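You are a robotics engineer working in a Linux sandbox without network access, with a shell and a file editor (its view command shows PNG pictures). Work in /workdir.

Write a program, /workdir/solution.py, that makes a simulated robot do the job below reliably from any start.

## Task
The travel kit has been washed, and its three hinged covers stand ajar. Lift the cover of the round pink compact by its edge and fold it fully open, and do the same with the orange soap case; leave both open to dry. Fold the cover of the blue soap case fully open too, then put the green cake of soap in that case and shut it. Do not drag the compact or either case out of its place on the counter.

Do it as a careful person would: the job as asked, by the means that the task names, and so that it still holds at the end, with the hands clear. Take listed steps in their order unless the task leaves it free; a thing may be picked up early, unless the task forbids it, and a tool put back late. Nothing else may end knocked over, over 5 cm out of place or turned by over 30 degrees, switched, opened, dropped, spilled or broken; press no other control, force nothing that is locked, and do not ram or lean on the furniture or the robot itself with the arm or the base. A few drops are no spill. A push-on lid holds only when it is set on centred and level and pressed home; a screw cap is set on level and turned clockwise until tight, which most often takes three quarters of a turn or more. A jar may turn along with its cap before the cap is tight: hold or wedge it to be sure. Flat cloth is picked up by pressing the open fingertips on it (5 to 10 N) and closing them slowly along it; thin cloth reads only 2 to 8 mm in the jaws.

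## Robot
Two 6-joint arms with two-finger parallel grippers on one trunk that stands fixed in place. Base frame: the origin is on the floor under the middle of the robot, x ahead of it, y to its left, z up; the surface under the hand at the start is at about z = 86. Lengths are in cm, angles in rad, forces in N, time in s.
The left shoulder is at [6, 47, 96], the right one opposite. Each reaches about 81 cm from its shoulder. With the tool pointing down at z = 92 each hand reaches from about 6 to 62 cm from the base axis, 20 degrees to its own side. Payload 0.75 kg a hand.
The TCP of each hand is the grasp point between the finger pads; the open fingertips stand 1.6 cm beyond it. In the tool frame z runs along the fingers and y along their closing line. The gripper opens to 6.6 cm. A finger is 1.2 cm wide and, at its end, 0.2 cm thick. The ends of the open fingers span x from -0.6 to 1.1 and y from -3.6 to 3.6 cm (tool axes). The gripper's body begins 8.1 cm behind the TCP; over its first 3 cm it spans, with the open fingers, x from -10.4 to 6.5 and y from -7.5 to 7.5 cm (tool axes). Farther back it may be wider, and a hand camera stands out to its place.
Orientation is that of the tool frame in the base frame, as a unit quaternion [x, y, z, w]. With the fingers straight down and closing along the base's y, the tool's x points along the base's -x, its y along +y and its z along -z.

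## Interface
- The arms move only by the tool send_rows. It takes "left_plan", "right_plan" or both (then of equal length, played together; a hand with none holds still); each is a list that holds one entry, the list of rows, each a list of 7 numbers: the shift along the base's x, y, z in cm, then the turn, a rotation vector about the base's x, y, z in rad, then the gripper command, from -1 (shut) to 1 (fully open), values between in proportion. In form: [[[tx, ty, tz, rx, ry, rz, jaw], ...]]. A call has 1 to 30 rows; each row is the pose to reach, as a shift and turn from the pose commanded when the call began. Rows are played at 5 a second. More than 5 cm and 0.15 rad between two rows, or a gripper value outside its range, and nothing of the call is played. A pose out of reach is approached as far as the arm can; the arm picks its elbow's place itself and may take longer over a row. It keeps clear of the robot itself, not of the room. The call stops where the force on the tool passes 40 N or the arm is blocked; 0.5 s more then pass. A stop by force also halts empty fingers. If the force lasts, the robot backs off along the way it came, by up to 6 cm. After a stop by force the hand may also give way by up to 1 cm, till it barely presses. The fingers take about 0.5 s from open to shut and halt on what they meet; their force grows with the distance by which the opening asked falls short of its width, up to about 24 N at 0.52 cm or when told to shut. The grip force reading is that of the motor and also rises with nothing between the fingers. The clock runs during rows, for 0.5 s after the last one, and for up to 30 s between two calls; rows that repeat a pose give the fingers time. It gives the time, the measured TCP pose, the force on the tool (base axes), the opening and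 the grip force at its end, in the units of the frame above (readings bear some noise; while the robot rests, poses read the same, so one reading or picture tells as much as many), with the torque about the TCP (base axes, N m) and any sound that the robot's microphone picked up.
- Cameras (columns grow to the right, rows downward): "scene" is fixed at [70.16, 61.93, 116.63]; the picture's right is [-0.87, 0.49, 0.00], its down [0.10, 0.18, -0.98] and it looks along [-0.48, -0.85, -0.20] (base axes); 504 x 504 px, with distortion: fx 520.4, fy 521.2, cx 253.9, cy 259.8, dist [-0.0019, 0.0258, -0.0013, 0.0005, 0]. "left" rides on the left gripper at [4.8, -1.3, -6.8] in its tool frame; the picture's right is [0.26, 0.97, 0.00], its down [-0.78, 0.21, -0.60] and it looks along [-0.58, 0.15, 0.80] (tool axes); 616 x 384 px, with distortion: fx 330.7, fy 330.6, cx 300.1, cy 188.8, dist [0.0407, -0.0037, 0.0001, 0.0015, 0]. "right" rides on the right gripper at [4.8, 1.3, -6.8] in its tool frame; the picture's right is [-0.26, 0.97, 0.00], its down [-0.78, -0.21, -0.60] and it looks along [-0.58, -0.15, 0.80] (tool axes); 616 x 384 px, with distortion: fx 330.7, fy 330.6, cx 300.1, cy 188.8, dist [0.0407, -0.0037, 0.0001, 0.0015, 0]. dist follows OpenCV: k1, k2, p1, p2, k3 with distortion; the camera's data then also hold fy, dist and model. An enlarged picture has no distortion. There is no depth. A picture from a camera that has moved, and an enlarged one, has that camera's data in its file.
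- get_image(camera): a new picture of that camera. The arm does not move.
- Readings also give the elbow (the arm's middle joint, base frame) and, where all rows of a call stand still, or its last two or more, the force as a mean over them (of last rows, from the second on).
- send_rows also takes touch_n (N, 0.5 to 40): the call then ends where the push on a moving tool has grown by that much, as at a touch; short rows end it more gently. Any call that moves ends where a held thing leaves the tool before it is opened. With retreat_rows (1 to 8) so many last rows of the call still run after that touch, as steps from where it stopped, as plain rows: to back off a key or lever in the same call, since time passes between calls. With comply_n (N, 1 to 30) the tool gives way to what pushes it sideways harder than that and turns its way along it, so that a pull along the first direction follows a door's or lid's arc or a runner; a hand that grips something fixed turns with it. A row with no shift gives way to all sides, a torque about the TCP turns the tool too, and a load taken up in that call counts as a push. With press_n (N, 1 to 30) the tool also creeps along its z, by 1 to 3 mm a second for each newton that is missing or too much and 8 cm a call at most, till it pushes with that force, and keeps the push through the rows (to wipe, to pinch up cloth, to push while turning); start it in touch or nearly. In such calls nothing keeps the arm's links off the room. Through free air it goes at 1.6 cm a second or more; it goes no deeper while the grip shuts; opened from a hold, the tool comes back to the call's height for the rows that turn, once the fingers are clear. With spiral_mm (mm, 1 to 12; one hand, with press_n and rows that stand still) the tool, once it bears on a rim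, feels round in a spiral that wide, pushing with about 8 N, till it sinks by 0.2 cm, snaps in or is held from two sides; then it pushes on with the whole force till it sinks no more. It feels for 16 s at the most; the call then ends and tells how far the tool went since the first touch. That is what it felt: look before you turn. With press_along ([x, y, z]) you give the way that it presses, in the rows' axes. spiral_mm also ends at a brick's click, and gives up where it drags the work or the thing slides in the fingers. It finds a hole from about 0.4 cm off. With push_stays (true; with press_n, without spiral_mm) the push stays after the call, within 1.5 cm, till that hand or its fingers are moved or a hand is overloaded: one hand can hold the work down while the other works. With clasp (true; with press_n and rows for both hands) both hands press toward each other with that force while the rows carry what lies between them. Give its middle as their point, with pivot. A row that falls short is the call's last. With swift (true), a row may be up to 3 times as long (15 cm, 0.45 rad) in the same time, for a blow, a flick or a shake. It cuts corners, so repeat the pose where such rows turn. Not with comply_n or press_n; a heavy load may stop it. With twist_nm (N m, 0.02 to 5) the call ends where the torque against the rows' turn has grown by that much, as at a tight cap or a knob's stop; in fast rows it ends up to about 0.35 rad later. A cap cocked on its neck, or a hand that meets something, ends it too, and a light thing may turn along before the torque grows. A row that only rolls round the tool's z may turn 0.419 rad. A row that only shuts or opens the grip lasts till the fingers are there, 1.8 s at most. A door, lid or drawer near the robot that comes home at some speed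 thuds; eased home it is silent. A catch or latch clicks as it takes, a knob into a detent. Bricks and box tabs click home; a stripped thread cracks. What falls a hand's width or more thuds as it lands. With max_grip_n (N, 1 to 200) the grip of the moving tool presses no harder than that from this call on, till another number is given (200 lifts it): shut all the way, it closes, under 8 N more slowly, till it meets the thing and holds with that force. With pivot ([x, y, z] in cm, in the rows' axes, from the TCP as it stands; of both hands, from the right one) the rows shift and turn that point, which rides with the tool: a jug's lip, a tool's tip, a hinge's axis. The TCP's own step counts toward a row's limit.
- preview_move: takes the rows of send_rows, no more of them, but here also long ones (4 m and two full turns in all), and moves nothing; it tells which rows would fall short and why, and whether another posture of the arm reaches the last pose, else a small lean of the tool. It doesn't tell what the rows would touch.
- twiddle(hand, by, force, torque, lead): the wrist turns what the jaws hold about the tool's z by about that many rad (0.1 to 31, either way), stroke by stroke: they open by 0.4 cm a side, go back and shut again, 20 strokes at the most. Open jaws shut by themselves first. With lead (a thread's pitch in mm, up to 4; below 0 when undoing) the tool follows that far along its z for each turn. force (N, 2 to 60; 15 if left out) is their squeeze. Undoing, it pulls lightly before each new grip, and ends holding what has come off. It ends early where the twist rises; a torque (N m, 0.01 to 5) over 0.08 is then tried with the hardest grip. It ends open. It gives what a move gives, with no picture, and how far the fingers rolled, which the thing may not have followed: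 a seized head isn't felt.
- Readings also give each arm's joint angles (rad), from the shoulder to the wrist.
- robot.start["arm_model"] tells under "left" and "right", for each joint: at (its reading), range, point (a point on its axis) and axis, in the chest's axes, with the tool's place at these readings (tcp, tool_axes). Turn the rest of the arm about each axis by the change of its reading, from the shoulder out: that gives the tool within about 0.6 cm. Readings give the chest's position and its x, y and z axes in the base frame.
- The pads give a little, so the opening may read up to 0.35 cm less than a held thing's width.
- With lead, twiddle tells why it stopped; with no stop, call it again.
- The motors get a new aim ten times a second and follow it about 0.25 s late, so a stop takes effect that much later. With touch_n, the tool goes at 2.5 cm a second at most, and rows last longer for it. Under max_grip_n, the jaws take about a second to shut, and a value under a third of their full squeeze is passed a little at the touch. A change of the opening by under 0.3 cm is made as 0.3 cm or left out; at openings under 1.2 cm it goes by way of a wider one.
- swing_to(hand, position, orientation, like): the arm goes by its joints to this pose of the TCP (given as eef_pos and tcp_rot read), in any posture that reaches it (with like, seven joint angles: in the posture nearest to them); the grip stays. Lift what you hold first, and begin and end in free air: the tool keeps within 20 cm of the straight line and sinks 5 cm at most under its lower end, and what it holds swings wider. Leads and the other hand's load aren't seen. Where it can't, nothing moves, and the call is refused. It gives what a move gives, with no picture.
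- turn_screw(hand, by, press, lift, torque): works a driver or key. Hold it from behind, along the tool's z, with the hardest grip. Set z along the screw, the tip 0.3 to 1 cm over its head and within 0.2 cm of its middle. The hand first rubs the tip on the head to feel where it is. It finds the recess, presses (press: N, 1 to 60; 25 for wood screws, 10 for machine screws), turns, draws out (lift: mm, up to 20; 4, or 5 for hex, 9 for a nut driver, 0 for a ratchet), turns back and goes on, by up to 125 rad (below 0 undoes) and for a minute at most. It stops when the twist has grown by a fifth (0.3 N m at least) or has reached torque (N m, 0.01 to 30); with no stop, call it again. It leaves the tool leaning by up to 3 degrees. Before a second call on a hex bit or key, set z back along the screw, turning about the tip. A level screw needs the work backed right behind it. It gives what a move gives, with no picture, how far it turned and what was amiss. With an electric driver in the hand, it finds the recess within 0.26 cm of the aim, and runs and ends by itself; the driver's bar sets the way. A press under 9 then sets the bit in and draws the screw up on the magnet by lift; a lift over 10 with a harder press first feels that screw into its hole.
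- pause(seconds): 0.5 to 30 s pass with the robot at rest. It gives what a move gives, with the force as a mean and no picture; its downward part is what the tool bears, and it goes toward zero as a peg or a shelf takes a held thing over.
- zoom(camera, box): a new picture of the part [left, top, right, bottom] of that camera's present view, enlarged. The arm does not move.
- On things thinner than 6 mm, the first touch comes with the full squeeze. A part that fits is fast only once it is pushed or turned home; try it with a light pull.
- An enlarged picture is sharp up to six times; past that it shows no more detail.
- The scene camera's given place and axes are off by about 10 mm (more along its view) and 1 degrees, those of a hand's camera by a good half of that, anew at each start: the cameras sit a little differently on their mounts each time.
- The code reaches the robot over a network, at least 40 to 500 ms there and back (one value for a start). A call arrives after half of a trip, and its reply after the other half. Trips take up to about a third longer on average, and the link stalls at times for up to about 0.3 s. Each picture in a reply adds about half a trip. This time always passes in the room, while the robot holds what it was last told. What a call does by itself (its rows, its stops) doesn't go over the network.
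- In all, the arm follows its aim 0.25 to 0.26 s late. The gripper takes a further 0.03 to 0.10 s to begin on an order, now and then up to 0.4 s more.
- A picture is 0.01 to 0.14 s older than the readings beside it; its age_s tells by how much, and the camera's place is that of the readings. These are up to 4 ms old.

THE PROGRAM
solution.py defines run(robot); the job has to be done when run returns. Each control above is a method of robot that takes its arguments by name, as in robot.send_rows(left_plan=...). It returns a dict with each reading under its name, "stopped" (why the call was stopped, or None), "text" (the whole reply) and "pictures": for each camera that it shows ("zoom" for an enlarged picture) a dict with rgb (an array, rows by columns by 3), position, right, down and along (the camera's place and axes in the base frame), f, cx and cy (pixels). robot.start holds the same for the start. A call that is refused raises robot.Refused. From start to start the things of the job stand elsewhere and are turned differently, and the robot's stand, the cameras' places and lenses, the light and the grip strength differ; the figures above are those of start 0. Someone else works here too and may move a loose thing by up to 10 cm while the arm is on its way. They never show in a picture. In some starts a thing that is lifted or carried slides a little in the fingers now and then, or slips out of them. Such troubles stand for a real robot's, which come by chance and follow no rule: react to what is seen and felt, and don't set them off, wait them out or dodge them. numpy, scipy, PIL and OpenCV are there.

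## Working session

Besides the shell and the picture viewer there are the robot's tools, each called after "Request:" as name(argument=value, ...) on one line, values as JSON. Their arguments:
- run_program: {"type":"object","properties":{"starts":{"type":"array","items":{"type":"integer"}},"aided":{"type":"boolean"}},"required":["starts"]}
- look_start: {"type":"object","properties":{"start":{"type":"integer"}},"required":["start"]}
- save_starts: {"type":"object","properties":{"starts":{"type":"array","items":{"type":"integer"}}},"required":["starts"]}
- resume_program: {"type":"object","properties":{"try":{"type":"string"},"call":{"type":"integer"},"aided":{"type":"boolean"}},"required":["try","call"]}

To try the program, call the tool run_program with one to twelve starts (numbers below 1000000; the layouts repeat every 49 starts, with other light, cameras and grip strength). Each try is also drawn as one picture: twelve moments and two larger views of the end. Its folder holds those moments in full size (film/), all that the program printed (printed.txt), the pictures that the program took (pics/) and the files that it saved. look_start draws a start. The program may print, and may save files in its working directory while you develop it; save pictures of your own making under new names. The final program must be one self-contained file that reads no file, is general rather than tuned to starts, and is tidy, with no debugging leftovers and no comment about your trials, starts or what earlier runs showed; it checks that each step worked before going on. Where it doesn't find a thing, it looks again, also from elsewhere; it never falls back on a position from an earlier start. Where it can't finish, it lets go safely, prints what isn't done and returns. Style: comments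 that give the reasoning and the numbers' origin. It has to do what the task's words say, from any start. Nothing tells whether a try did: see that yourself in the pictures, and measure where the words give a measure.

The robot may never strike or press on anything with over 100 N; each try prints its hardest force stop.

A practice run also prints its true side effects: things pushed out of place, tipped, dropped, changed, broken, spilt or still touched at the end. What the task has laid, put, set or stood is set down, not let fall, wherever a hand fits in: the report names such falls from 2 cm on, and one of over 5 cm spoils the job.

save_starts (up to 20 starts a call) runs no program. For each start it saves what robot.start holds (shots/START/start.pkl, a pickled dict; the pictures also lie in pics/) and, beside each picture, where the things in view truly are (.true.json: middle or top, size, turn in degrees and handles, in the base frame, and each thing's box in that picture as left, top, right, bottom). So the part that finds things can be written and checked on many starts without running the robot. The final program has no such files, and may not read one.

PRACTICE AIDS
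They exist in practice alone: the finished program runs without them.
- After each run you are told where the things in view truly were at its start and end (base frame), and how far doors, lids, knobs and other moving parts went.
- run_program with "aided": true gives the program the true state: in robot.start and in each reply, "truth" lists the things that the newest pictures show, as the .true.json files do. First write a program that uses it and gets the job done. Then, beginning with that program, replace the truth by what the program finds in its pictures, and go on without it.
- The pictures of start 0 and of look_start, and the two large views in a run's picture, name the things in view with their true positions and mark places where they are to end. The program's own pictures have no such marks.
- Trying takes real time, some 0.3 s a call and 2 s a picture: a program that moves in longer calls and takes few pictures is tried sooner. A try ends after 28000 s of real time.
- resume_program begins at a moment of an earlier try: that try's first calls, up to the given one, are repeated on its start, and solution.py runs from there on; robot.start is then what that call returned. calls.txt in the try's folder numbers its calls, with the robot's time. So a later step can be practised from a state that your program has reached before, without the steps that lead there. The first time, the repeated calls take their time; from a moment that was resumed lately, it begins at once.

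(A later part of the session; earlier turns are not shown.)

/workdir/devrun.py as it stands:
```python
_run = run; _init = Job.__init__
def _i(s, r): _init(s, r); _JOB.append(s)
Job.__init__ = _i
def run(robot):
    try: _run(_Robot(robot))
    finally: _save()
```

View /workdir/v/m.png

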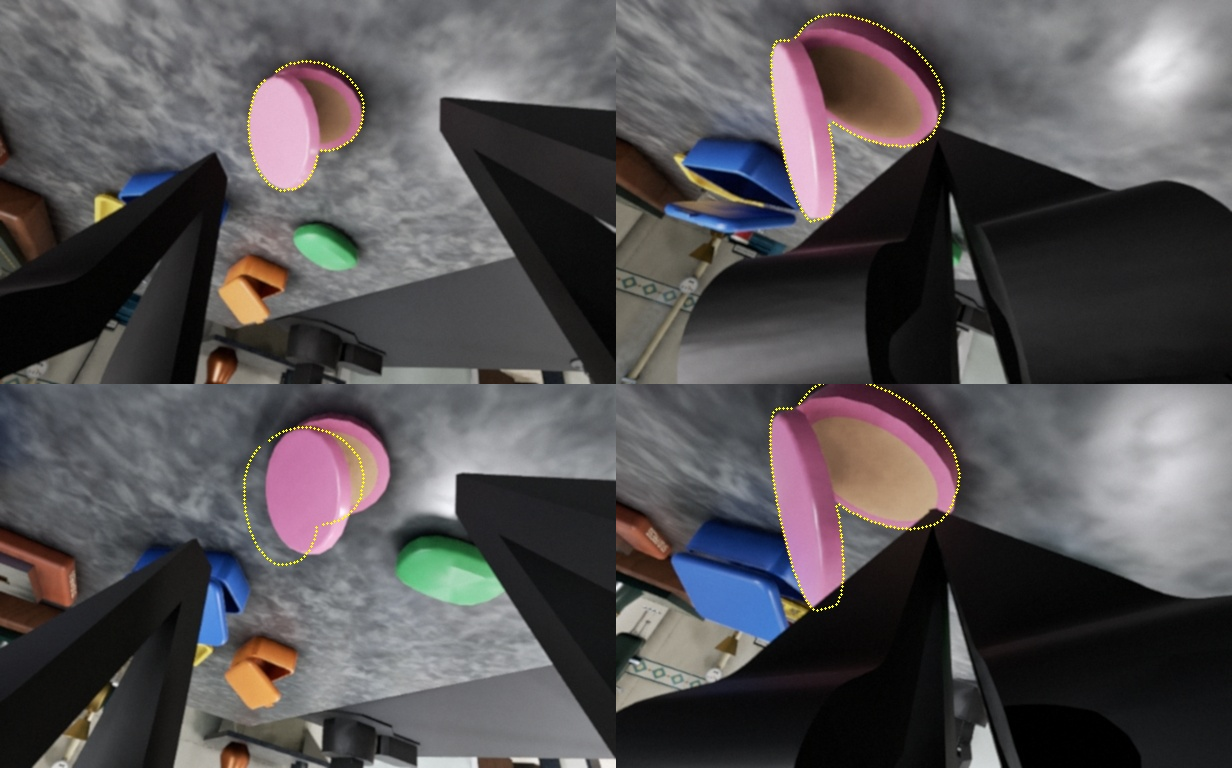

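```bash
cd /workdir && wc -l src/*.py && cat build.sh && cat src/10_base.py src/20_things.py
```

```text
  153 src/10_base.py
  125 src/20_things.py
  245 src/30_vision.py
  184 src/40_world.py
  214 src/50_arm.py
   41 src/55_plan.py
   94 src/60_open.py
  132 src/62_soap.py
   61 src/64_shut.py
  214 src/70_job.py
 1463 total
#!/bin/bash
# ./build.sh exp [run call] : core + hooks + exp.py (+ state of that run at that call); ./build.sh dev : core + hooks ; ./build.sh : final
cd /workdir
case "$1" in
exp) cat src/*.py dev.py exp.py > solution.py
  [ -n "$2" ] && python3 -c "
import pickle,base64;print('_CALL=$3;_STATE=%r'%base64.b64encode(pickle.load(open('runs/$2/snap.pkl','rb'))[$3]))" >> solution.py;;
dev) cat src/*.py dev.py devrun.py > solution.py;;
*) cat src/*.py > solution.py;;
esac
python3 -m py_compile solution.py && rm -rf __pycache__
import re
from copy import copy
from functools import cache, partial
from itertools import islice, product
from typing import NamedTuple

import cv2
import numpy as np
from scipy.ndimage import map_coordinates
from scipy.spatial.transform import Rotation

DEG = np.pi / 180
UP = np.array([0.0, 0.0, 1.0])
COUNTER = 86.0  # height of the counter, from the robot's description
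SIDES = {"left": -1, "right": 1}


class GiveUp(Exception):
    """A step cannot be done."""


def turn(vector):
    return cv2.Rodrigues(np.asarray(vector, float))[0]


def turn_vector(matrix):
    return Rotation.from_matrix(matrix).as_rotvec()


def about_y(angle):
    c, s = np.cos(angle), np.sin(angle)
    return np.array([[c, 0, s], [0, 1, 0], [-s, 0, c]])


def about_z(angle):
    c, s = np.cos(angle), np.sin(angle)
    return np.array([[c, -s, 0], [s, c, 0], [0, 0, 1]])


def unit(vector):
    return vector / np.linalg.norm(vector)


def axes(first, second):
    """A right-handed frame along `first`, its second axis as near to `second` as can be."""
    first = unit(first)
    second = unit(second - first * (second @ first))
    return np.c_[first, second, np.cross(first, second)]


def wrap(angle):
    return (angle + np.pi) % (2 * np.pi) - np.pi


def shortfall(value, wanted):
    """A planning cost: 0 where a margin is as large as wanted, 1 where there is none."""
    return max(0.0, 1 - value / wanted) ** 2


# ---------------------------------------------------------------- arm and hand geometry
# Link lengths and joint ranges are those of robot.start["arm_model"]; the upper arm has a
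# 6 cm crank at the elbow. Joints: waist, shoulder, elbow, forearm roll, wrist pitch, tool roll.

UPPER_ARM, FOREARM, WRIST_TO_TCP, CRANK = 30.594, 30.0, 19.97, np.arctan2(6, 30)
# The ranges are narrowed so that the arm is never quite stretched and the wrist never straight:
# the robot's own solver then has one posture to choose from.
JOINT_LOW = np.array([-2.9, -1.7, CRANK + 0.22, -2.95, 0.22, -2.95])
JOINT_HIGH = np.array([2.9, 1.17, 2.95, 2.95, 2.12, 2.95])


def shoulder(side):
    return np.array([6.0, -47.0 * SIDES[side], 96.0])


def forward(side, q):
    """Place and axes of the TCP at these joint angles."""
    s = SIDES[side]
    waist = about_z(s * q[0])
    forearm = waist @ about_y(q[1] + q[2])
    tool = forearm @ about_z(s * q[3]) @ about_y(q[4]) @ about_z(s * q[5])
    elbow = shoulder(side) + UPPER_ARM * (waist @ about_y(q[1] + CRANK))[:, 2]
    return elbow + FOREARM * forearm[:, 2] + WRIST_TO_TCP * tool[:, 2], tool


def inverse(side, place, tool):
    """Joint angles for a TCP pose, elbow up. Out of reach, the elbow comes out below its range."""
    s = SIDES[side]
    wrist = place - WRIST_TO_TCP * tool[:, 2] - shoulder(side)
    heading = np.arctan2(wrist[1], wrist[0])
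    cosine = (wrist @ wrist - UPPER_ARM ** 2 - FOREARM ** 2) / (2 * UPPER_ARM * FOREARM)
    bend = np.arccos(np.clip(cosine, -1, 1))
    lean = (np.arctan2(np.hypot(*wrist[:2]), wrist[2])
            - np.arctan2(FOREARM * np.sin(bend), UPPER_ARM + FOREARM * np.cos(bend)))
    m = (about_z(heading) @ about_y(lean + bend)).T @ tool
    return np.array([s * heading, lean - CRANK, bend + CRANK, s * np.arctan2(m[1, 2], m[0, 2]),
                     np.arccos(np.clip(m[2, 2], -1, 1)), s * np.arctan2(m[2, 1], -m[2, 0])])


def joint_margin(q):
    """How far (rad) these postures stay inside the joint ranges; below 0 they are unusable."""
    return min(np.min(q - JOINT_LOW), np.min(JOINT_HIGH - q))


def posture_cost(q):
    """The planning cost of these postures. With its elbow bent by under 0.65 rad, an arm reads
    its joints' friction as up to 40 N, which sets off the force stop."""
    margin, bend = joint_margin(q), np.min(q[..., 2]) - CRANK
    return shortfall(margin, 0.25) + 30 * shortfall(bend, 0.85) + shortfall(bend, 1.3) if margin > 0 else np.inf


FULL_GAP, TIP = 6.6, 1.6  # widest opening; fingertips beyond the TCP


def finger_section(back):
    """A finger's cross-section `back` cm behind its tip, as measured in pictures of the hand:
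    its two edges along the tool's x, and its inner and outer face beyond half the opening."""
    return (np.minimum(0.69 + 0.28 * back, 2.95), -np.minimum(0.3 + 0.36 * back, 2.8),
            0.02 + 0.095 * np.minimum(back, 4.6), np.minimum(0.15 + 0.47 * back, 2.65))


def finger_points(backs, across):
    high, low, inner, outer = finger_section(backs)
    return np.vstack([np.c_[low + (high - low) * share, face, TIP - backs]
                      for share in np.linspace(0, 1, across) for face in (inner, outer)])


def block_points(x0, x1, half_y, back0, back1):
    spans = ((x0, x1), (-half_y, half_y), (TIP - back1, TIP - back0))
    grid = np.meshgrid(*[np.linspace(a, b, int((b - a) / 2) + 2) for a, b in spans])
    return np.stack(grid, -1).reshape(-1, 3)


FINGER = finger_points(np.r_[np.arange(0, 5, 0.35), 5.5:9.5:1.0], 3)
# Behind the fingers: their rail, the motor and wrist, and a camera housing to either side.
HAND_BODY = np.vstack([block_points(-2, 2, 7.5, 9.4, 12), block_points(-3.7, 3.2, 3.5, 12, 23),
                       block_points(2, 6.5, 2.8, 9.4, 11.8), block_points(-11, -3.7, 2.3, 11.2, 15)])
FOREARM_END = np.array(list(product((-3, 3), (-3, 0, 3), range(-18, 1, 3))))  # along z up to the wrist


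def both_fingers(points, gap):
    one = points + [0, gap / 2, 0]
    return [one, one * [1, -1, 1]]


def hand_points(gap):
    return np.vstack([*both_fingers(FINGER, gap), HAND_BODY])


def camera_mount(side):
    """The hand camera's nominal place and axes (right, down, along) in the tool frame."""
    s = SIDES[side]
    return (np.array([4.753, 1.263 * s, -6.82]),
            axes(np.array([-0.2561 * s, 0.9666, 0.0]), np.array([-0.7755, -0.2055 * s, -0.597])))


# ---------------------------------------------------------------- the things
# A thing's frame has its origin under its middle on the counter, x toward the hinge (across the
# soap) and y along the hinge (along the soap). Sizes are measured from outlines in pictures.

def ring(half_x, half_y, radius, z):
    """A rectangle with round corners at height z."""
    angle = np.repeat(np.arange(4), 6) * np.pi / 2 + np.tile(np.linspace(0, np.pi / 2, 6), 4)
    corner = np.repeat([[1, 1], [-1, 1], [-1, -1], [1, -1]], 6, 0) * [half_x - radius, half_y - radius]
    return np.c_[corner + radius * np.c_[np.cos(angle), np.sin(angle)], np.full(24, z)]


def slab(half_x, half_y, radius, z0, z1, lower_edge=0.0, upper_edge=0.0):
    """Corner points of a rounded block; its lower and upper edges are rounded by the given radii."""
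    rings = []
    for edge, z, inward in ((lower_edge, z0, 1), (upper_edge, z1, -1)):
        for angle in (0, np.pi / 4, np.pi / 2) if edge else (0,):
            inset = edge * (1 - np.sin(angle))
            rings.append(ring(half_x - inset, half_y - inset, max(radius - inset, 0.01),
                              z + inward * edge * (1 - np.cos(angle))))
    return np.vstack(rings)


def disc(radius, z0, z1):
    angle = np.arange(32) * np.pi / 16
    return np.vstack([np.c_[radius * np.cos(angle), radius * np.sin(angle), np.full(32, z)] for z in (z0, z1)])


def pillow():
    angle = np.arange(24) * np.pi / 12
    circle = np.c_[np.cos(angle), np.sin(angle)]
    outline = np.sign(circle) * np.abs(circle) ** (2 / 2.8) * [2.63, 4.0]
    levels = ((0.63, 0.15), (1, 0.85), (1, 1.9), (0.68, 2.45), (0.2, 2.62))
    return np.vstack([np.c_[outline * scale, np.full(24, z)] for scale, z in levels])


def box_distance(points, middle, half):
    beyond = np.abs(points - middle) - half
    return np.linalg.norm(np.maximum(beyond, 0), axis=-1) + np.minimum(beyond.max(-1), 0)


def slab_distance(points, middle, half, radius):
    """Signed distance from a block whose upright edges are rounded."""
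    offset = points - middle
    aside = box_distance(offset[:, :2], 0, np.array(half[:2]) - radius)
    return box_distance(np.c_[np.maximum(aside, 0), offset[:, 2]], 0, (radius, half[2]))


class Case:
    """A soap case: an open box of 6.8 x 10 x 3.2 with 0.2 walls, and a cover with a tab."""
    hinge, full_open = np.array([3.4, 0, 3.3]), 130 * DEG
    base = slab(3.4, 5, 1.23, 0.13, 3.12, lower_edge=0.48)
    cover = [slab(3.4, 5, 1.21, 0, 1.12, 0.52, 0.52) - [3.35, 0, 0], slab(0.5, 1.21, 0.1, 0.12, 0.4) - [6.85, 0, 0]]

    @staticmethod
    def base_distance(points):
        return np.maximum(slab_distance(points, (0, 0, 1.6), (3.4, 5, 1.6), 1.2),
                          -slab_distance(points, (0, 0, 5.3), (3.2, 4.8, 5), 1.0))

    @staticmethod
    def cover_distance(points):
        return np.minimum(slab_distance(points, (-3.4, 0, 0.55), (3.4, 5, 0.55), 1.2),
                          box_distance(points, (-7.0, 0, 0.27), (0.45, 1.2, 0.2)))


class Compact:
    """The compact: two discs of 7 cm across."""
    hinge, full_open = np.array([3.5, 0, 1.1]), 125 * DEG
    base = disc(3.5, 0.13, 1.0)
    cover = [disc(3.45, 0, 0.56) - [3.45, 0, 0]]

    @staticmethod
    def base_distance(points):
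        return slab_distance(points, (0, 0, 0.5), (3.5, 3.5, 0.5), 3.5)

    @staticmethod
    def cover_distance(points):
        return slab_distance(points, (-3.5, 0, 0.3), (3.5, 3.5, 0.3), 3.5)


class Soap:
    """The cake of soap: a pillow of 5.2 x 8 x 2.6."""
    hinge, full_open = np.zeros(3), 0.0
    base, cover = pillow(), []

    @staticmethod
    def base_distance(points):
        return box_distance(points, (0, 0, 1.3), (1.8, 3.2, 0.5)) - 0.8


def from_cover(shape, points, angle):
    """Signed distance of points in a thing's frame from its cover at this angle."""
    return shape.cover_distance((points - shape.hinge) @ about_y(angle))


class Thing:
    """A thing of the job. Its pose is (x, y, heading of its frame, angle of its cover)."""

    def __init__(self, name, shape, hue, hue_width, saturation):
        self.name, self.shape = name, shape
        self.hue, self.hue_width, self.saturation = hue, hue_width, saturation
        self.pose = None

    def frame(self, pose=None):
        x, y, heading, _ = self.pose if pose is None else pose
        return np.array([x, y, COUNTER]), about_z(heading)

    def solids(self, angle):
        """The convex parts in the thing's frame, the base first."""
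        return [self.shape.base] + [part @ about_y(angle).T + self.shape.hinge for part in self.shape.cover]

    def placed(self, poses):
        """Tool poses (place, axes, ...) in the thing's frame, taken to the base frame."""
        origin, heading = self.frame()
        return [(origin + heading @ place, heading @ tool, *rest) for place, tool, *rest in poses]

    def distance(self, points):
        """Signed distance of points in the base frame from the thing."""
        origin, heading = self.frame()
        local = (points - origin) @ heading
        distance = self.shape.base_distance(local)
        if self.shape.cover:
            distance = np.minimum(distance, from_cover(self.shape, local, self.pose[3]))
        return distance
```

```bash
cd /workdir && cat src/30_vision.py src/40_world.py
```

```text
# ---------------------------------------------------------------- pictures
# Things are measured by fitting their outline to the edge of their colour.

def inside(polygon, pixels, margin):
    """Which pixels lie in a convex polygon (in cv2.convexHull's order) or within a margin of it."""
    edge = np.roll(polygon, -1, 0) - polygon
    normal = np.c_[edge[:, 1], -edge[:, 0]] / (np.linalg.norm(edge, axis=1)[:, None] + 1e-9)
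    return (pixels @ normal.T - (polygon * normal).sum(1)).max(1) < margin


def along_normals(image, pixels, normals, steps):
    where = pixels[:, None] + steps[None, :, None] * normals[:, None]
    return map_coordinates(image, [where[..., 1], where[..., 0]], order=1, mode="nearest")


def box_sums(profiles, width):
    """Means of the `width` samples up to, and of those after, each sample of the profiles' middle."""
    total = np.cumsum(profiles, 1)
    return ((total[:, width:-width] - total[:, :-2 * width]) / width,
            (total[:, 2 * width:] - total[:, width:-width]) / width)


def peak(values, index):
    """Offset of the peaks at `index` in each row, from a parabola through their neighbours."""
    rows, index = np.arange(len(values)), np.clip(index, 1, values.shape[1] - 2)
    before, top, after = values[rows, index - 1], values[rows, index], values[rows, index + 1]
    return np.clip(0.5 * (before - after) / np.minimum(before - 2 * top + after, -1e-6), -1, 1)


def robust_step(slopes, offsets, scale, information, start):
    """The change of the parameters that best moves an outline by `offsets` pixels, under a prior
    centred on zero. Offsets far over `scale` count little. Also gives the outline's information."""
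    step = np.zeros(len(start))
    for _ in range(6):
        # Neighbouring samples err alike, so each counts as if it were four times as uncertain.
        weights = 1 / (1 + ((offsets - slopes @ step) / scale) ** 2) / (2 * scale) ** 2
        gained = slopes.T @ (slopes * weights[:, None])
        step = np.linalg.solve(gained + information, slopes.T @ (weights * offsets) - information @ start)
    return step, gained


class View:
    """A picture of a hand camera. `place` and `axes` are set to the best known camera pose."""

    def __init__(self, picture, side, gap):
        self.side, self.gap = side, gap
        self.focal = np.array([picture["f"], picture.get("fy", picture["f"])])
        self.centre = np.array([picture["cx"], picture["cy"]])
        self.distortion = picture.get("dist", np.zeros(5))
        place, mount = camera_mount(side)
        tool = axes(np.array(picture["right"]), np.array(picture["down"])) @ mount.T
        self.joints = inverse(side, np.array(picture["position"]) - tool @ place, tool)
        self.place, self.axes = place, mount

        # The counter is grey, so the nearly grey pixels give the colour cast.
        image = cv2.GaussianBlur(picture["rgb"].astype(np.float32), (0, 0), 0.7)
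        some = image[::4, ::4].reshape(-1, 3)
        top = some.max(1)
        grey = some[(top > 50) & (top < 235) & (top - some.min(1) < 0.3 * top)]
        if len(grey) > 100:
            image /= np.median(grey / grey.mean(1, keepdims=True), axis=0).astype(np.float32)
        self.channels = red, green, blue = cv2.split(image)
        a, b = red - (green + blue) / 2, 0.866 * (green - blue)
        self.value = image.max(2)
        self.hue = np.degrees(np.arctan2(b, a))
        self.saturation = np.hypot(a, b) / (self.value + 12)  # the 12 keeps dark noise colourless
        self.free = np.ones(self.value.shape, np.uint8)
        self.colours = {}

    def colour(self, thing):
        """How strongly each pixel has the thing's colour."""
        if thing not in self.colours:
            off = np.abs((self.hue - thing.hue + 180) % 360 - 180)
            self.colours[thing] = self.saturation * np.clip((thing.hue_width + 12 - off) / 12, 0, 1)
        return self.colours[thing]

    def pixels(self, points):
        local = (points - self.place) @ self.axes
        flat = local[:, :2] / np.maximum(local[:, 2:], 0.3)
        r2 = np.minimum((flat ** 2).sum(1, keepdims=True), 2.5)
        k1, k2, p1, p2, _ = self.distortion
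        skew = 2 * flat[:, :1] * flat[:, 1:] * [p1, p2] + (r2 + 2 * flat ** 2) * [p2, p1]
        return (flat * (1 + k1 * r2 + k2 * r2 ** 2) + skew) * self.focal + self.centre

    def ground(self, pixel, height):
        """The point at this height that a pixel shows, or None above the horizon."""
        ray = self.axes @ np.r_[(pixel - self.centre) / self.focal, 1]
        return self.place + ray * (height - self.place[2]) / ray[2] if ray[2] < -0.15 else None

    def hull(self, solid):
        return cv2.convexHull(self.pixels(solid).astype(np.float32))[:, 0]

    def hide(self, solids):
        """Mark what lies behind these convex solids as unseen."""
        for solid in solids:
            polygon = np.round(self.hull(solid)).astype(np.int32)
            cv2.fillConvexPoly(self.free, polygon, 0)
            cv2.polylines(self.free, [polygon], True, 0, 9)

    def sees(self, pixels):
        size = np.array(self.free.shape[::-1])
        column, row = np.clip(np.round(pixels), 0, size - 1).astype(int).T
        return ((pixels > 4) & (pixels < size - 5)).all(1) & (self.free[row, column] > 0)

    def outline(self, solids):
        """Points every 4 pixels on the joint outline of convex solids, with outward normals in
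        the picture and the number of their solid."""
        corners = [self.pixels(solid) for solid in solids]
        hulls = [cv2.convexHull(c.astype(np.float32), returnPoints=False)[:, 0] for c in corners]
        found = []
        for k, (solid, corner, first) in enumerate(zip(solids, corners, hulls)):
            second = np.roll(first, -1)
            edge = corner[second] - corner[first]
            length = np.linalg.norm(edge, axis=1) + 1e-9
            run = np.r_[0, np.cumsum(length)]
            at = np.linspace(0, run[-1], int(np.clip(run[-1] / 4, 4, 500)), endpoint=False) + 1e-6
            i = np.searchsorted(run, at) - 1
            share = ((at - run[i]) / length[i])[:, None]
            points = solid[first[i]] * (1 - share) + solid[second[i]] * share
            keep = np.ones(len(at), bool)
            for other in set(range(len(solids))) - {k}:
                keep &= ~inside(corners[other][hulls[other]], self.pixels(points), 2.5)
            found.append(np.c_[points, edge[i, 1] / length[i], -edge[i, 0] / length[i], np.full(len(at), k)][keep])
        found = np.vstack(found)
        return found[:, :3], found[:, 3:5], found[:, 5]

    def slopes(self, points, normals, motions):
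        """Pixels that outline points move along their normals, for a unit of each motion."""
        now = self.pixels(points)
        return np.array([((self.pixels(points + 1e-4 * m) - now) * normals).sum(1) / 1e-4 for m in motions]).T

    def colour_edges(self, thing, pixels, normals, reach):
        """Where along the normals the thing's colour ends, and whether it does so at all."""
        steps = np.arange(-reach - 3, reach + 3.1, 0.5)
        inner, outer = box_sums(along_normals(self.colour(thing), pixels, normals, steps), 5)
        drop = (inner - outer) / (inner + 0.15) * (inner > thing.saturation) * (outer < 0.7 * inner)
        drop *= 1 - 0.3 * (steps[5:-5] / (reach + 1)) ** 2  # of two edges, rather the nearer
        # Hue is blurred more than brightness: the steepest change nearby is the exact edge.
        rgb = np.stack([along_normals(channel, pixels, normals, steps) for channel in self.channels], -1)
        steep = np.linalg.norm(np.gradient(rgb, axis=1), axis=2)
        best = (steep * (np.abs(np.arange(len(steps)) - drop.argmax(1)[:, None] - 5.5) <= 3)).argmax(1)
        return steps[best] + 0.5 * peak(steep, best), drop.max(1) > 0.2


def rigid_motions(points, origin):
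    return [*np.eye(3), *[np.cross(axis, points - origin) for axis in np.eye(3)]]


class Fit:
    """A thing's outline fitted to a view. `change` is how the thing appears moved from the frame
    (origin, heading) and cover angle that were expected: shift, turn vector, cover angle."""

    def __init__(self, view, thing, origin, heading, angle, spread, reaches=(14, 10, 7, 4, 3, 3)):
        self.change, self.gained, self.quality, self.seen = np.zeros(7), np.zeros((7, 7)), 0.0, 0.0
        prior = np.linalg.inv(spread)
        for reach in reaches:
            place, frame = origin + self.change[:3], turn(self.change[3:6]) @ heading
            self.solids = [solid @ frame.T + place for solid in thing.solids(angle + self.change[6])]
            points, normals, part = view.outline(self.solids)
            pixels = view.pixels(points)
            visible = view.sees(pixels)
            if visible.sum() < 20:
                self.quality = 0.0
                return
            points, normals, part, pixels = points[visible], normals[visible], part[visible], pixels[visible]
            offsets, found = view.colour_edges(thing, pixels, normals, reach)
            swing = np.cross(frame[:, 1], points - place - frame @ thing.shape.hinge) * (part > 0)[:, None]
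            slopes = view.slopes(points, normals, rigid_motions(points, place) + [swing])
            step, self.gained = robust_step(slopes[found], offsets[found], reach / 5, prior, self.change)
            self.change += step
            # Quality: the share of the visible outline that lies on an edge, to about a pixel.
            self.quality = np.mean(found * np.exp(-0.5 * ((offsets - slopes @ step) / 1.0) ** 2))
            self.seen = visible.mean()


def guess_poses(view, thing, angles):
    """Likely poses of a thing in a view: for each patch of its colour, those headings and cover
    angles whose outline has that colour just inside it and not just outside."""
    mask = ((view.colour(thing) > thing.saturation) & (view.free > 0)).astype(np.uint8)
    _, _, stats, _ = cv2.connectedComponentsWithStats(cv2.morphologyEx(mask, cv2.MORPH_CLOSE, np.ones((5, 5))))
    guesses = []
    for left, top, width, height, area in sorted(stats[1:].tolist(), key=lambda s: -s[4])[:5]:
        middle = np.array([left + width / 2, top + height / 2])
        spot = view.ground(middle, COUNTER + 2.5)
        if spot is None:
            continue
        per_cm = view.focal[0] / max((spot - view.place) @ view.axes[:, 2], 5)
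        if not 8 < area / per_cm ** 2 < 220:  # cm2: from the compact's rim to an open case
            continue
        # A window of 24 cm round the patch, at 4 pixels a cm.
        scale = 4 / per_cm
        warp = np.c_[np.eye(2) * scale, 48 - middle * scale]
        window = cv2.warpAffine(cv2.GaussianBlur(mask.astype(np.float32), (0, 0), 0.4 / scale), warp, (96, 96))
        ranked = []
        for heading in np.arange(0, 360 if thing.shape.cover else 180, 15) * DEG:
            for angle in angles:
                hulls = [view.hull(solid @ about_z(heading).T + [*spot[:2], COUNTER]) * scale
                         for solid in thing.solids(angle)[:2]]
                corner = (np.vstack(hulls).min(0) + np.vstack(hulls).max(0)) / 2 - 36
                shape = np.zeros((72, 72), np.float32)
                for hull in hulls:
                    cv2.fillConvexPoly(shape, np.round((hull - corner) * 8).astype(np.int32), 1, shift=3)
                band = shape - cv2.blur(shape, (7, 7))
                _, match, _, at = cv2.minMaxLoc(cv2.matchTemplate(window, band, cv2.TM_CCORR))
                shift = (np.array(at) - warp[:, 2] - corner) / scale
                moved = view.ground(middle + shift, COUNTER + 2.5)
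                if moved is not None:
                    ranked.append((match / np.linalg.norm(band), np.r_[moved[:2], heading, angle]))
        chosen = []
        for _, pose in sorted(ranked, key=lambda r: -r[0]):
            if len(chosen) < 5 and all(np.abs(wrap(pose[2:] - other[2:])).max() > 25 * DEG for other in chosen):
                chosen.append(pose)
        guesses += chosen
    return guesses


# The last 4 cm of a finger as the hand camera sees it: tip and back corners in the tool frame.
FINGER_END = np.array([[x, y, z] for z, xs, ys in ((1.6, (0.69, -0.3), (0.02, 0.17)), (-2.4, (1.5, -1.72), (0.4, 1.9)))
                       for x in xs for y in ys])


def fit_fingers(view, spread):
    """The camera's error on its mount (shift, turn vector), from the dark fingers' outline.
    Also gives its information and the share of the outline that fits."""
    light = np.clip(view.value / np.median(view.value[:200, 230:390]), 0, 0.8)
    place, mount = camera_mount(view.side)
    error, prior = np.zeros(6), np.linalg.inv(spread)
    for reach in (50, 40, 25, 15, 8, 5, 3, 3):
        view.place, view.axes = place + error[:3], turn(error[3:]) @ mount
        points, normals, _ = view.outline(both_fingers(FINGER_END, view.gap))
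        keep = (points[:, 2] > -1.3) & view.sees(view.pixels(points))
        if keep.sum() < 20:
            return error, None, 0.0
        points, normals = points[keep], normals[keep]
        width = int(max(3, 0.6 * reach))
        steps = np.arange(-reach - width / 2, reach + width / 2 + 0.1, 0.5)
        inner, outer = box_sums(along_normals(light, view.pixels(points), normals, steps), width)
        best, found = (outer - inner).argmax(1), (outer - inner).max(1) > 0.06
        offsets = steps[best + width] + 0.25 + 0.5 * peak(outer - inner, best)
        slopes = -view.slopes(points, normals, rigid_motions(points, view.place))
        step, gained = robust_step(slopes[found], offsets[found], reach / 5, prior, error)
        error += step
    return error, gained, np.mean(found & (np.abs(offsets) < 1))


# ---------------------------------------------------------------- what is known
# The hands are not where their readings say. One Kalman filter therefore estimates, from all
# pictures, the things' poses together with each arm's errors: six joint offsets, the shift (3)
# and tilt (2) of its foot, and the shift (3) and turn (3) of its camera on the mount.

ARM_SPREAD = np.r_[np.array([0.8, 1, 1, 2.5, 2.5, 2.5]) * DEG, [0.4] * 3, [0.5 * DEG] * 2, [0.6] * 3, [0.5 * DEG] * 3]
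# What that model leaves unexplained in one picture: shift, turn, cover angle.
VIEW_NOISE = np.diag(np.r_[[0.08] * 3, [0.4 * DEG] * 3, 0.7 * DEG] ** 2)
NEW_SPREAD = np.array([2.0, 2.0, 15 * DEG, 15 * DEG])  # of a pose that was only guessed
POSE_PARTS = [0, 1, 5, 6]  # where a pose's four numbers stand among those of a Fit
GOOD_FIT = 0.55  # right fits reach 0.6 to 0.95

# The counter is bare round the kit and in front of it. Clutter begins this far behind and beside
# the kit's outer things, and is this tall: a jug and cups on the right, spools on the left.
TALL_CLUTTER = 14.5
CLUTTER = [("compact", (3.5, -18), TALL_CLUTTER), ("compact", (16, -5.5), 6), ("orange", (5, 18), 6)]
# A row of machines stands along the wall. Their low feet begin 6 cm before it, and a lever rises
# from HEADROOM to overhang the counter by 12.5 cm.
BACK_ROW, HEADROOM = 73.0, 24.0
TRUNK_RADIUS = 6.0


class World:
    def __init__(self):
        # Hue (degrees), its width and the least saturation, from pictures under many lights.
        self.compact = Thing("the pink compact", Compact, 338, 22, 0.10)
        self.orange = Thing("the orange case", Case, 27, 16, 0.20)
        self.blue = Thing("the blue case", Case, 221, 16, 0.20)
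        self.soap = Thing("the soap", Soap, 135, 12, 0.12)
        self.things = [self.compact, self.orange, self.blue, self.soap]
        self.state = np.zeros(50)
        self.spread = np.diag(np.r_[ARM_SPREAD, ARM_SPREAD, np.tile(NEW_SPREAD, 4)] ** 2)
        self.slot = {"left": slice(0, 17), "right": slice(17, 34)}
        self.slot.update({thing: slice(34 + 4 * k, 38 + 4 * k) for k, thing in enumerate(self.things)})

    def tool_pose(self, side, q, errors=None):
        """The true pose of the TCP at these joint readings."""
        errors = self.state[self.slot[side]] if errors is None else errors
        place, tool = forward(side, q + errors[:6])
        tilt = turn([*errors[9:11], 0])
        return tilt @ (place - shoulder(side)) + shoulder(side) + errors[6:9], tilt @ tool

    def joints(self, side, place, tool):
        """The joint readings at which the TCP truly has this pose."""
        errors = self.state[self.slot[side]]
        tilt = turn([*errors[9:11], 0])
        place = (place - shoulder(side) - errors[6:9]) @ tilt + shoulder(side)
        return inverse(side, place, tilt.T @ tool) - errors[:6]

    def clearance(self, points, but=()):
        """The least distance of these points from the things (but those named) and from the parts
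        of the counter that hold clutter. Glass and dark levers do not show well in pictures, so
        the hand stays out of those parts altogether."""
        x, height = points[:, 0], points[:, 2] - COUNTER
        if any(thing.pose is None for thing in self.things):
            return height.min() - TALL_CLUTTER
        distances = [thing.distance(points) for thing in self.things if thing not in but]
        for neighbour, (back, aside), tall in CLUTTER:
            corner = getattr(self, neighbour).pose[:2] + [back, aside]
            middle = (corner[0] + 50, corner[1] + np.sign(aside) * 50, COUNTER)
            distances.append(slab_distance(points, middle, (50, 50, tall), 5))
        distances += [np.maximum(BACK_ROW - 6 - x, height - 4.5), BACK_ROW - x,
                      np.maximum(BACK_ROW - 12.5 - x, (HEADROOM - height - 0.55 * (x - BACK_ROW)) * 0.88),
                      np.hypot(x, points[:, 1]) - TRUNK_RADIUS]
        return min(distance.min() for distance in distances)

    def camera_pose(self, side, q, errors=None):
        errors = self.state[self.slot[side]] if errors is None else errors
        place, tool = self.tool_pose(side, q, errors)
        offset, mount = camera_mount(side)
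        return place + tool @ (offset + errors[11:14]), tool @ turn(errors[14:]) @ mount

    def set_camera(self, view):
        """Give a view its best known camera pose, and mask its fingers."""
        view.place, view.axes = self.camera_pose(view.side, view.joints)
        place, tool = self.tool_pose(view.side, view.joints)
        view.free[:] = 1
        view.hide([finger @ tool.T + place for finger in both_fingers(finger_points(np.array([0, 6.0]), 2), view.gap)])

    def update(self, effect, noise, change, gained):
        """Take in a fit that had `effect @ spread @ effect.T + noise` as its prior."""
        prior = np.linalg.inv(effect @ self.spread @ effect.T + noise)
        gain = self.spread @ effect.T @ prior
        self.state += gain @ change
        self.spread -= gain @ (np.linalg.inv(prior) - np.linalg.inv(prior + gained)) @ gain.T
        for thing in self.things:
            if thing.pose is not None:
                thing.pose = self.state[self.slot[thing]].copy()

    def learn_mount(self, view):
        """Calibrate a camera on its fingers, before any thing was measured with it."""
        effect = np.eye(len(self.state))[self.slot[view.side]][11:]
        noise = np.diag(np.r_[[0.05] * 3, [0.2 * DEG] * 3] ** 2)
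        error, gained, quality = fit_fingers(view, effect @ self.spread @ effect.T + noise)
        if quality > 0.7:
            self.update(effect, noise, error - effect @ self.state, gained)
        return quality > 0.7

    def reset(self, thing, pose, spread=NEW_SPREAD):
        """Forget all about a thing but this rough pose."""
        slot = self.slot[thing]
        thing.pose = self.state[slot] = np.array(pose, float)
        self.spread[slot, :] = self.spread[:, slot] = 0
        self.spread[slot, slot] = np.diag(spread ** 2)

    def arm_effect(self, view, origin):
        """How each of the arm's errors makes a thing at `origin` appear shifted and turned."""
        effect = np.zeros((7, len(self.state)))
        slot = self.slot[view.side]
        for k, nudge in enumerate(np.eye(17) * 1e-4):
            place, frame = self.camera_pose(view.side, view.joints, self.state[slot] + nudge)
            back = view.axes @ frame.T
            effect[:6, slot.start + k] = np.r_[back @ (origin - place) + view.place - origin, turn_vector(back)] / 1e-4
        return effect

    def track(self, view, thing):
        """Refine a thing's pose if the view shows it where it was believed to be."""
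        origin, heading = thing.frame()
        effect = self.arm_effect(view, origin)
        effect[POSE_PARTS, self.slot[thing]] = np.eye(4)
        spread = effect @ self.spread @ effect.T + VIEW_NOISE
        fit = Fit(view, thing, origin, heading, thing.pose[3], spread)
        # 30 is far out for a chi-square of seven numbers: the thing has moved, or this is not it.
        if fit.quality < GOOD_FIT or fit.seen < 0.5 or fit.change @ np.linalg.solve(spread, fit.change) > 30:
            return None
        self.update(effect, VIEW_NOISE, fit.change, fit.gained)
        self.set_camera(view)
        return fit

    def fit_free(self, view, thing, pose, spread):
        """Fit a thing near a supposed pose without learning from it. Gives the fit and the pose."""
        origin, heading = thing.frame(pose)
        effect = self.arm_effect(view, origin)
        own = np.zeros((7, 4))
        own[POSE_PARTS, range(4)] = spread
        whole = effect @ self.spread @ effect.T + VIEW_NOISE + own @ own.T
        fit = Fit(view, thing, origin, heading, pose[3], whole)
        scaled = np.linalg.solve(whole, fit.change)
        if fit.change @ scaled > 30:
            fit.quality = 0.0
        return fit, pose + spread * (own.T @ scaled)

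    def candidates(self, view, thing):
        """Fits of a thing anywhere in a view, with their poses."""
        angles = np.arange(0, thing.shape.full_open + 0.1, 16 * DEG)
        found = [self.fit_free(view, thing, pose, NEW_SPREAD) for pose in guess_poses(view, thing, angles)]
        return [(fit, pose) for fit, pose in found if fit.seen > 0.5]

    def find(self, views, thing):
        """Search views for a thing. Each candidate is tried in all of them, since one view alone
        can mistake which way a cover faces, or take clutter of a like colour for the thing."""
        for view in views:
            self.set_camera(view)
        found = sorted((c for view in views for c in self.candidates(view, thing)), key=lambda c: -c[0].quality)
        tried = []
        for fit, pose in found:
            if fit.quality < GOOD_FIT or len(tried) == 8:
                break
            if any(np.all(np.abs(np.r_[pose[:2] - other[:2], wrap(pose[2:] - other[2:])]) < NEW_SPREAD)
                   for _, other in tried):
                continue
            fits = [self.fit_free(view, thing, pose, NEW_SPREAD / 2)[0] for view in views]
            tried.append((sum(f.seen ** 2 * (f.quality - 0.5) for f in fits if f.seen > 0.5), pose))
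        if not tried or max(score for score, _ in tried) <= 0:
            return False
        self.reset(thing, max(tried, key=lambda t: t[0])[1])
        tracked = False
        for view in views:
            self.set_camera(view)
            tracked |= self.track(view, thing) is not None
        return tracked

    def soap_in_case(self, view):
        """The shares of the blue case's mouth that show green, and that green covers just outside it."""
        origin, heading = self.blue.frame()
        green = (view.colour(self.soap) > self.soap.saturation) & (view.free > 0)
        masks = []
        for outline in (ring(3.6, 5.2, 1.4, 3.2), slab(4.4, 6, 2, 3.2, 5)):
            masks.append(np.zeros_like(view.free))
            cv2.fillConvexPoly(masks[-1], np.round(view.hull(outline @ heading.T + origin)).astype(np.int32), 1)
        mouth, around = masks[0] > 0, masks[1] > masks[0]
        return green[mouth].sum() / max(mouth.sum(), 1), green[around].sum() / max(mouth.sum(), 1)
```

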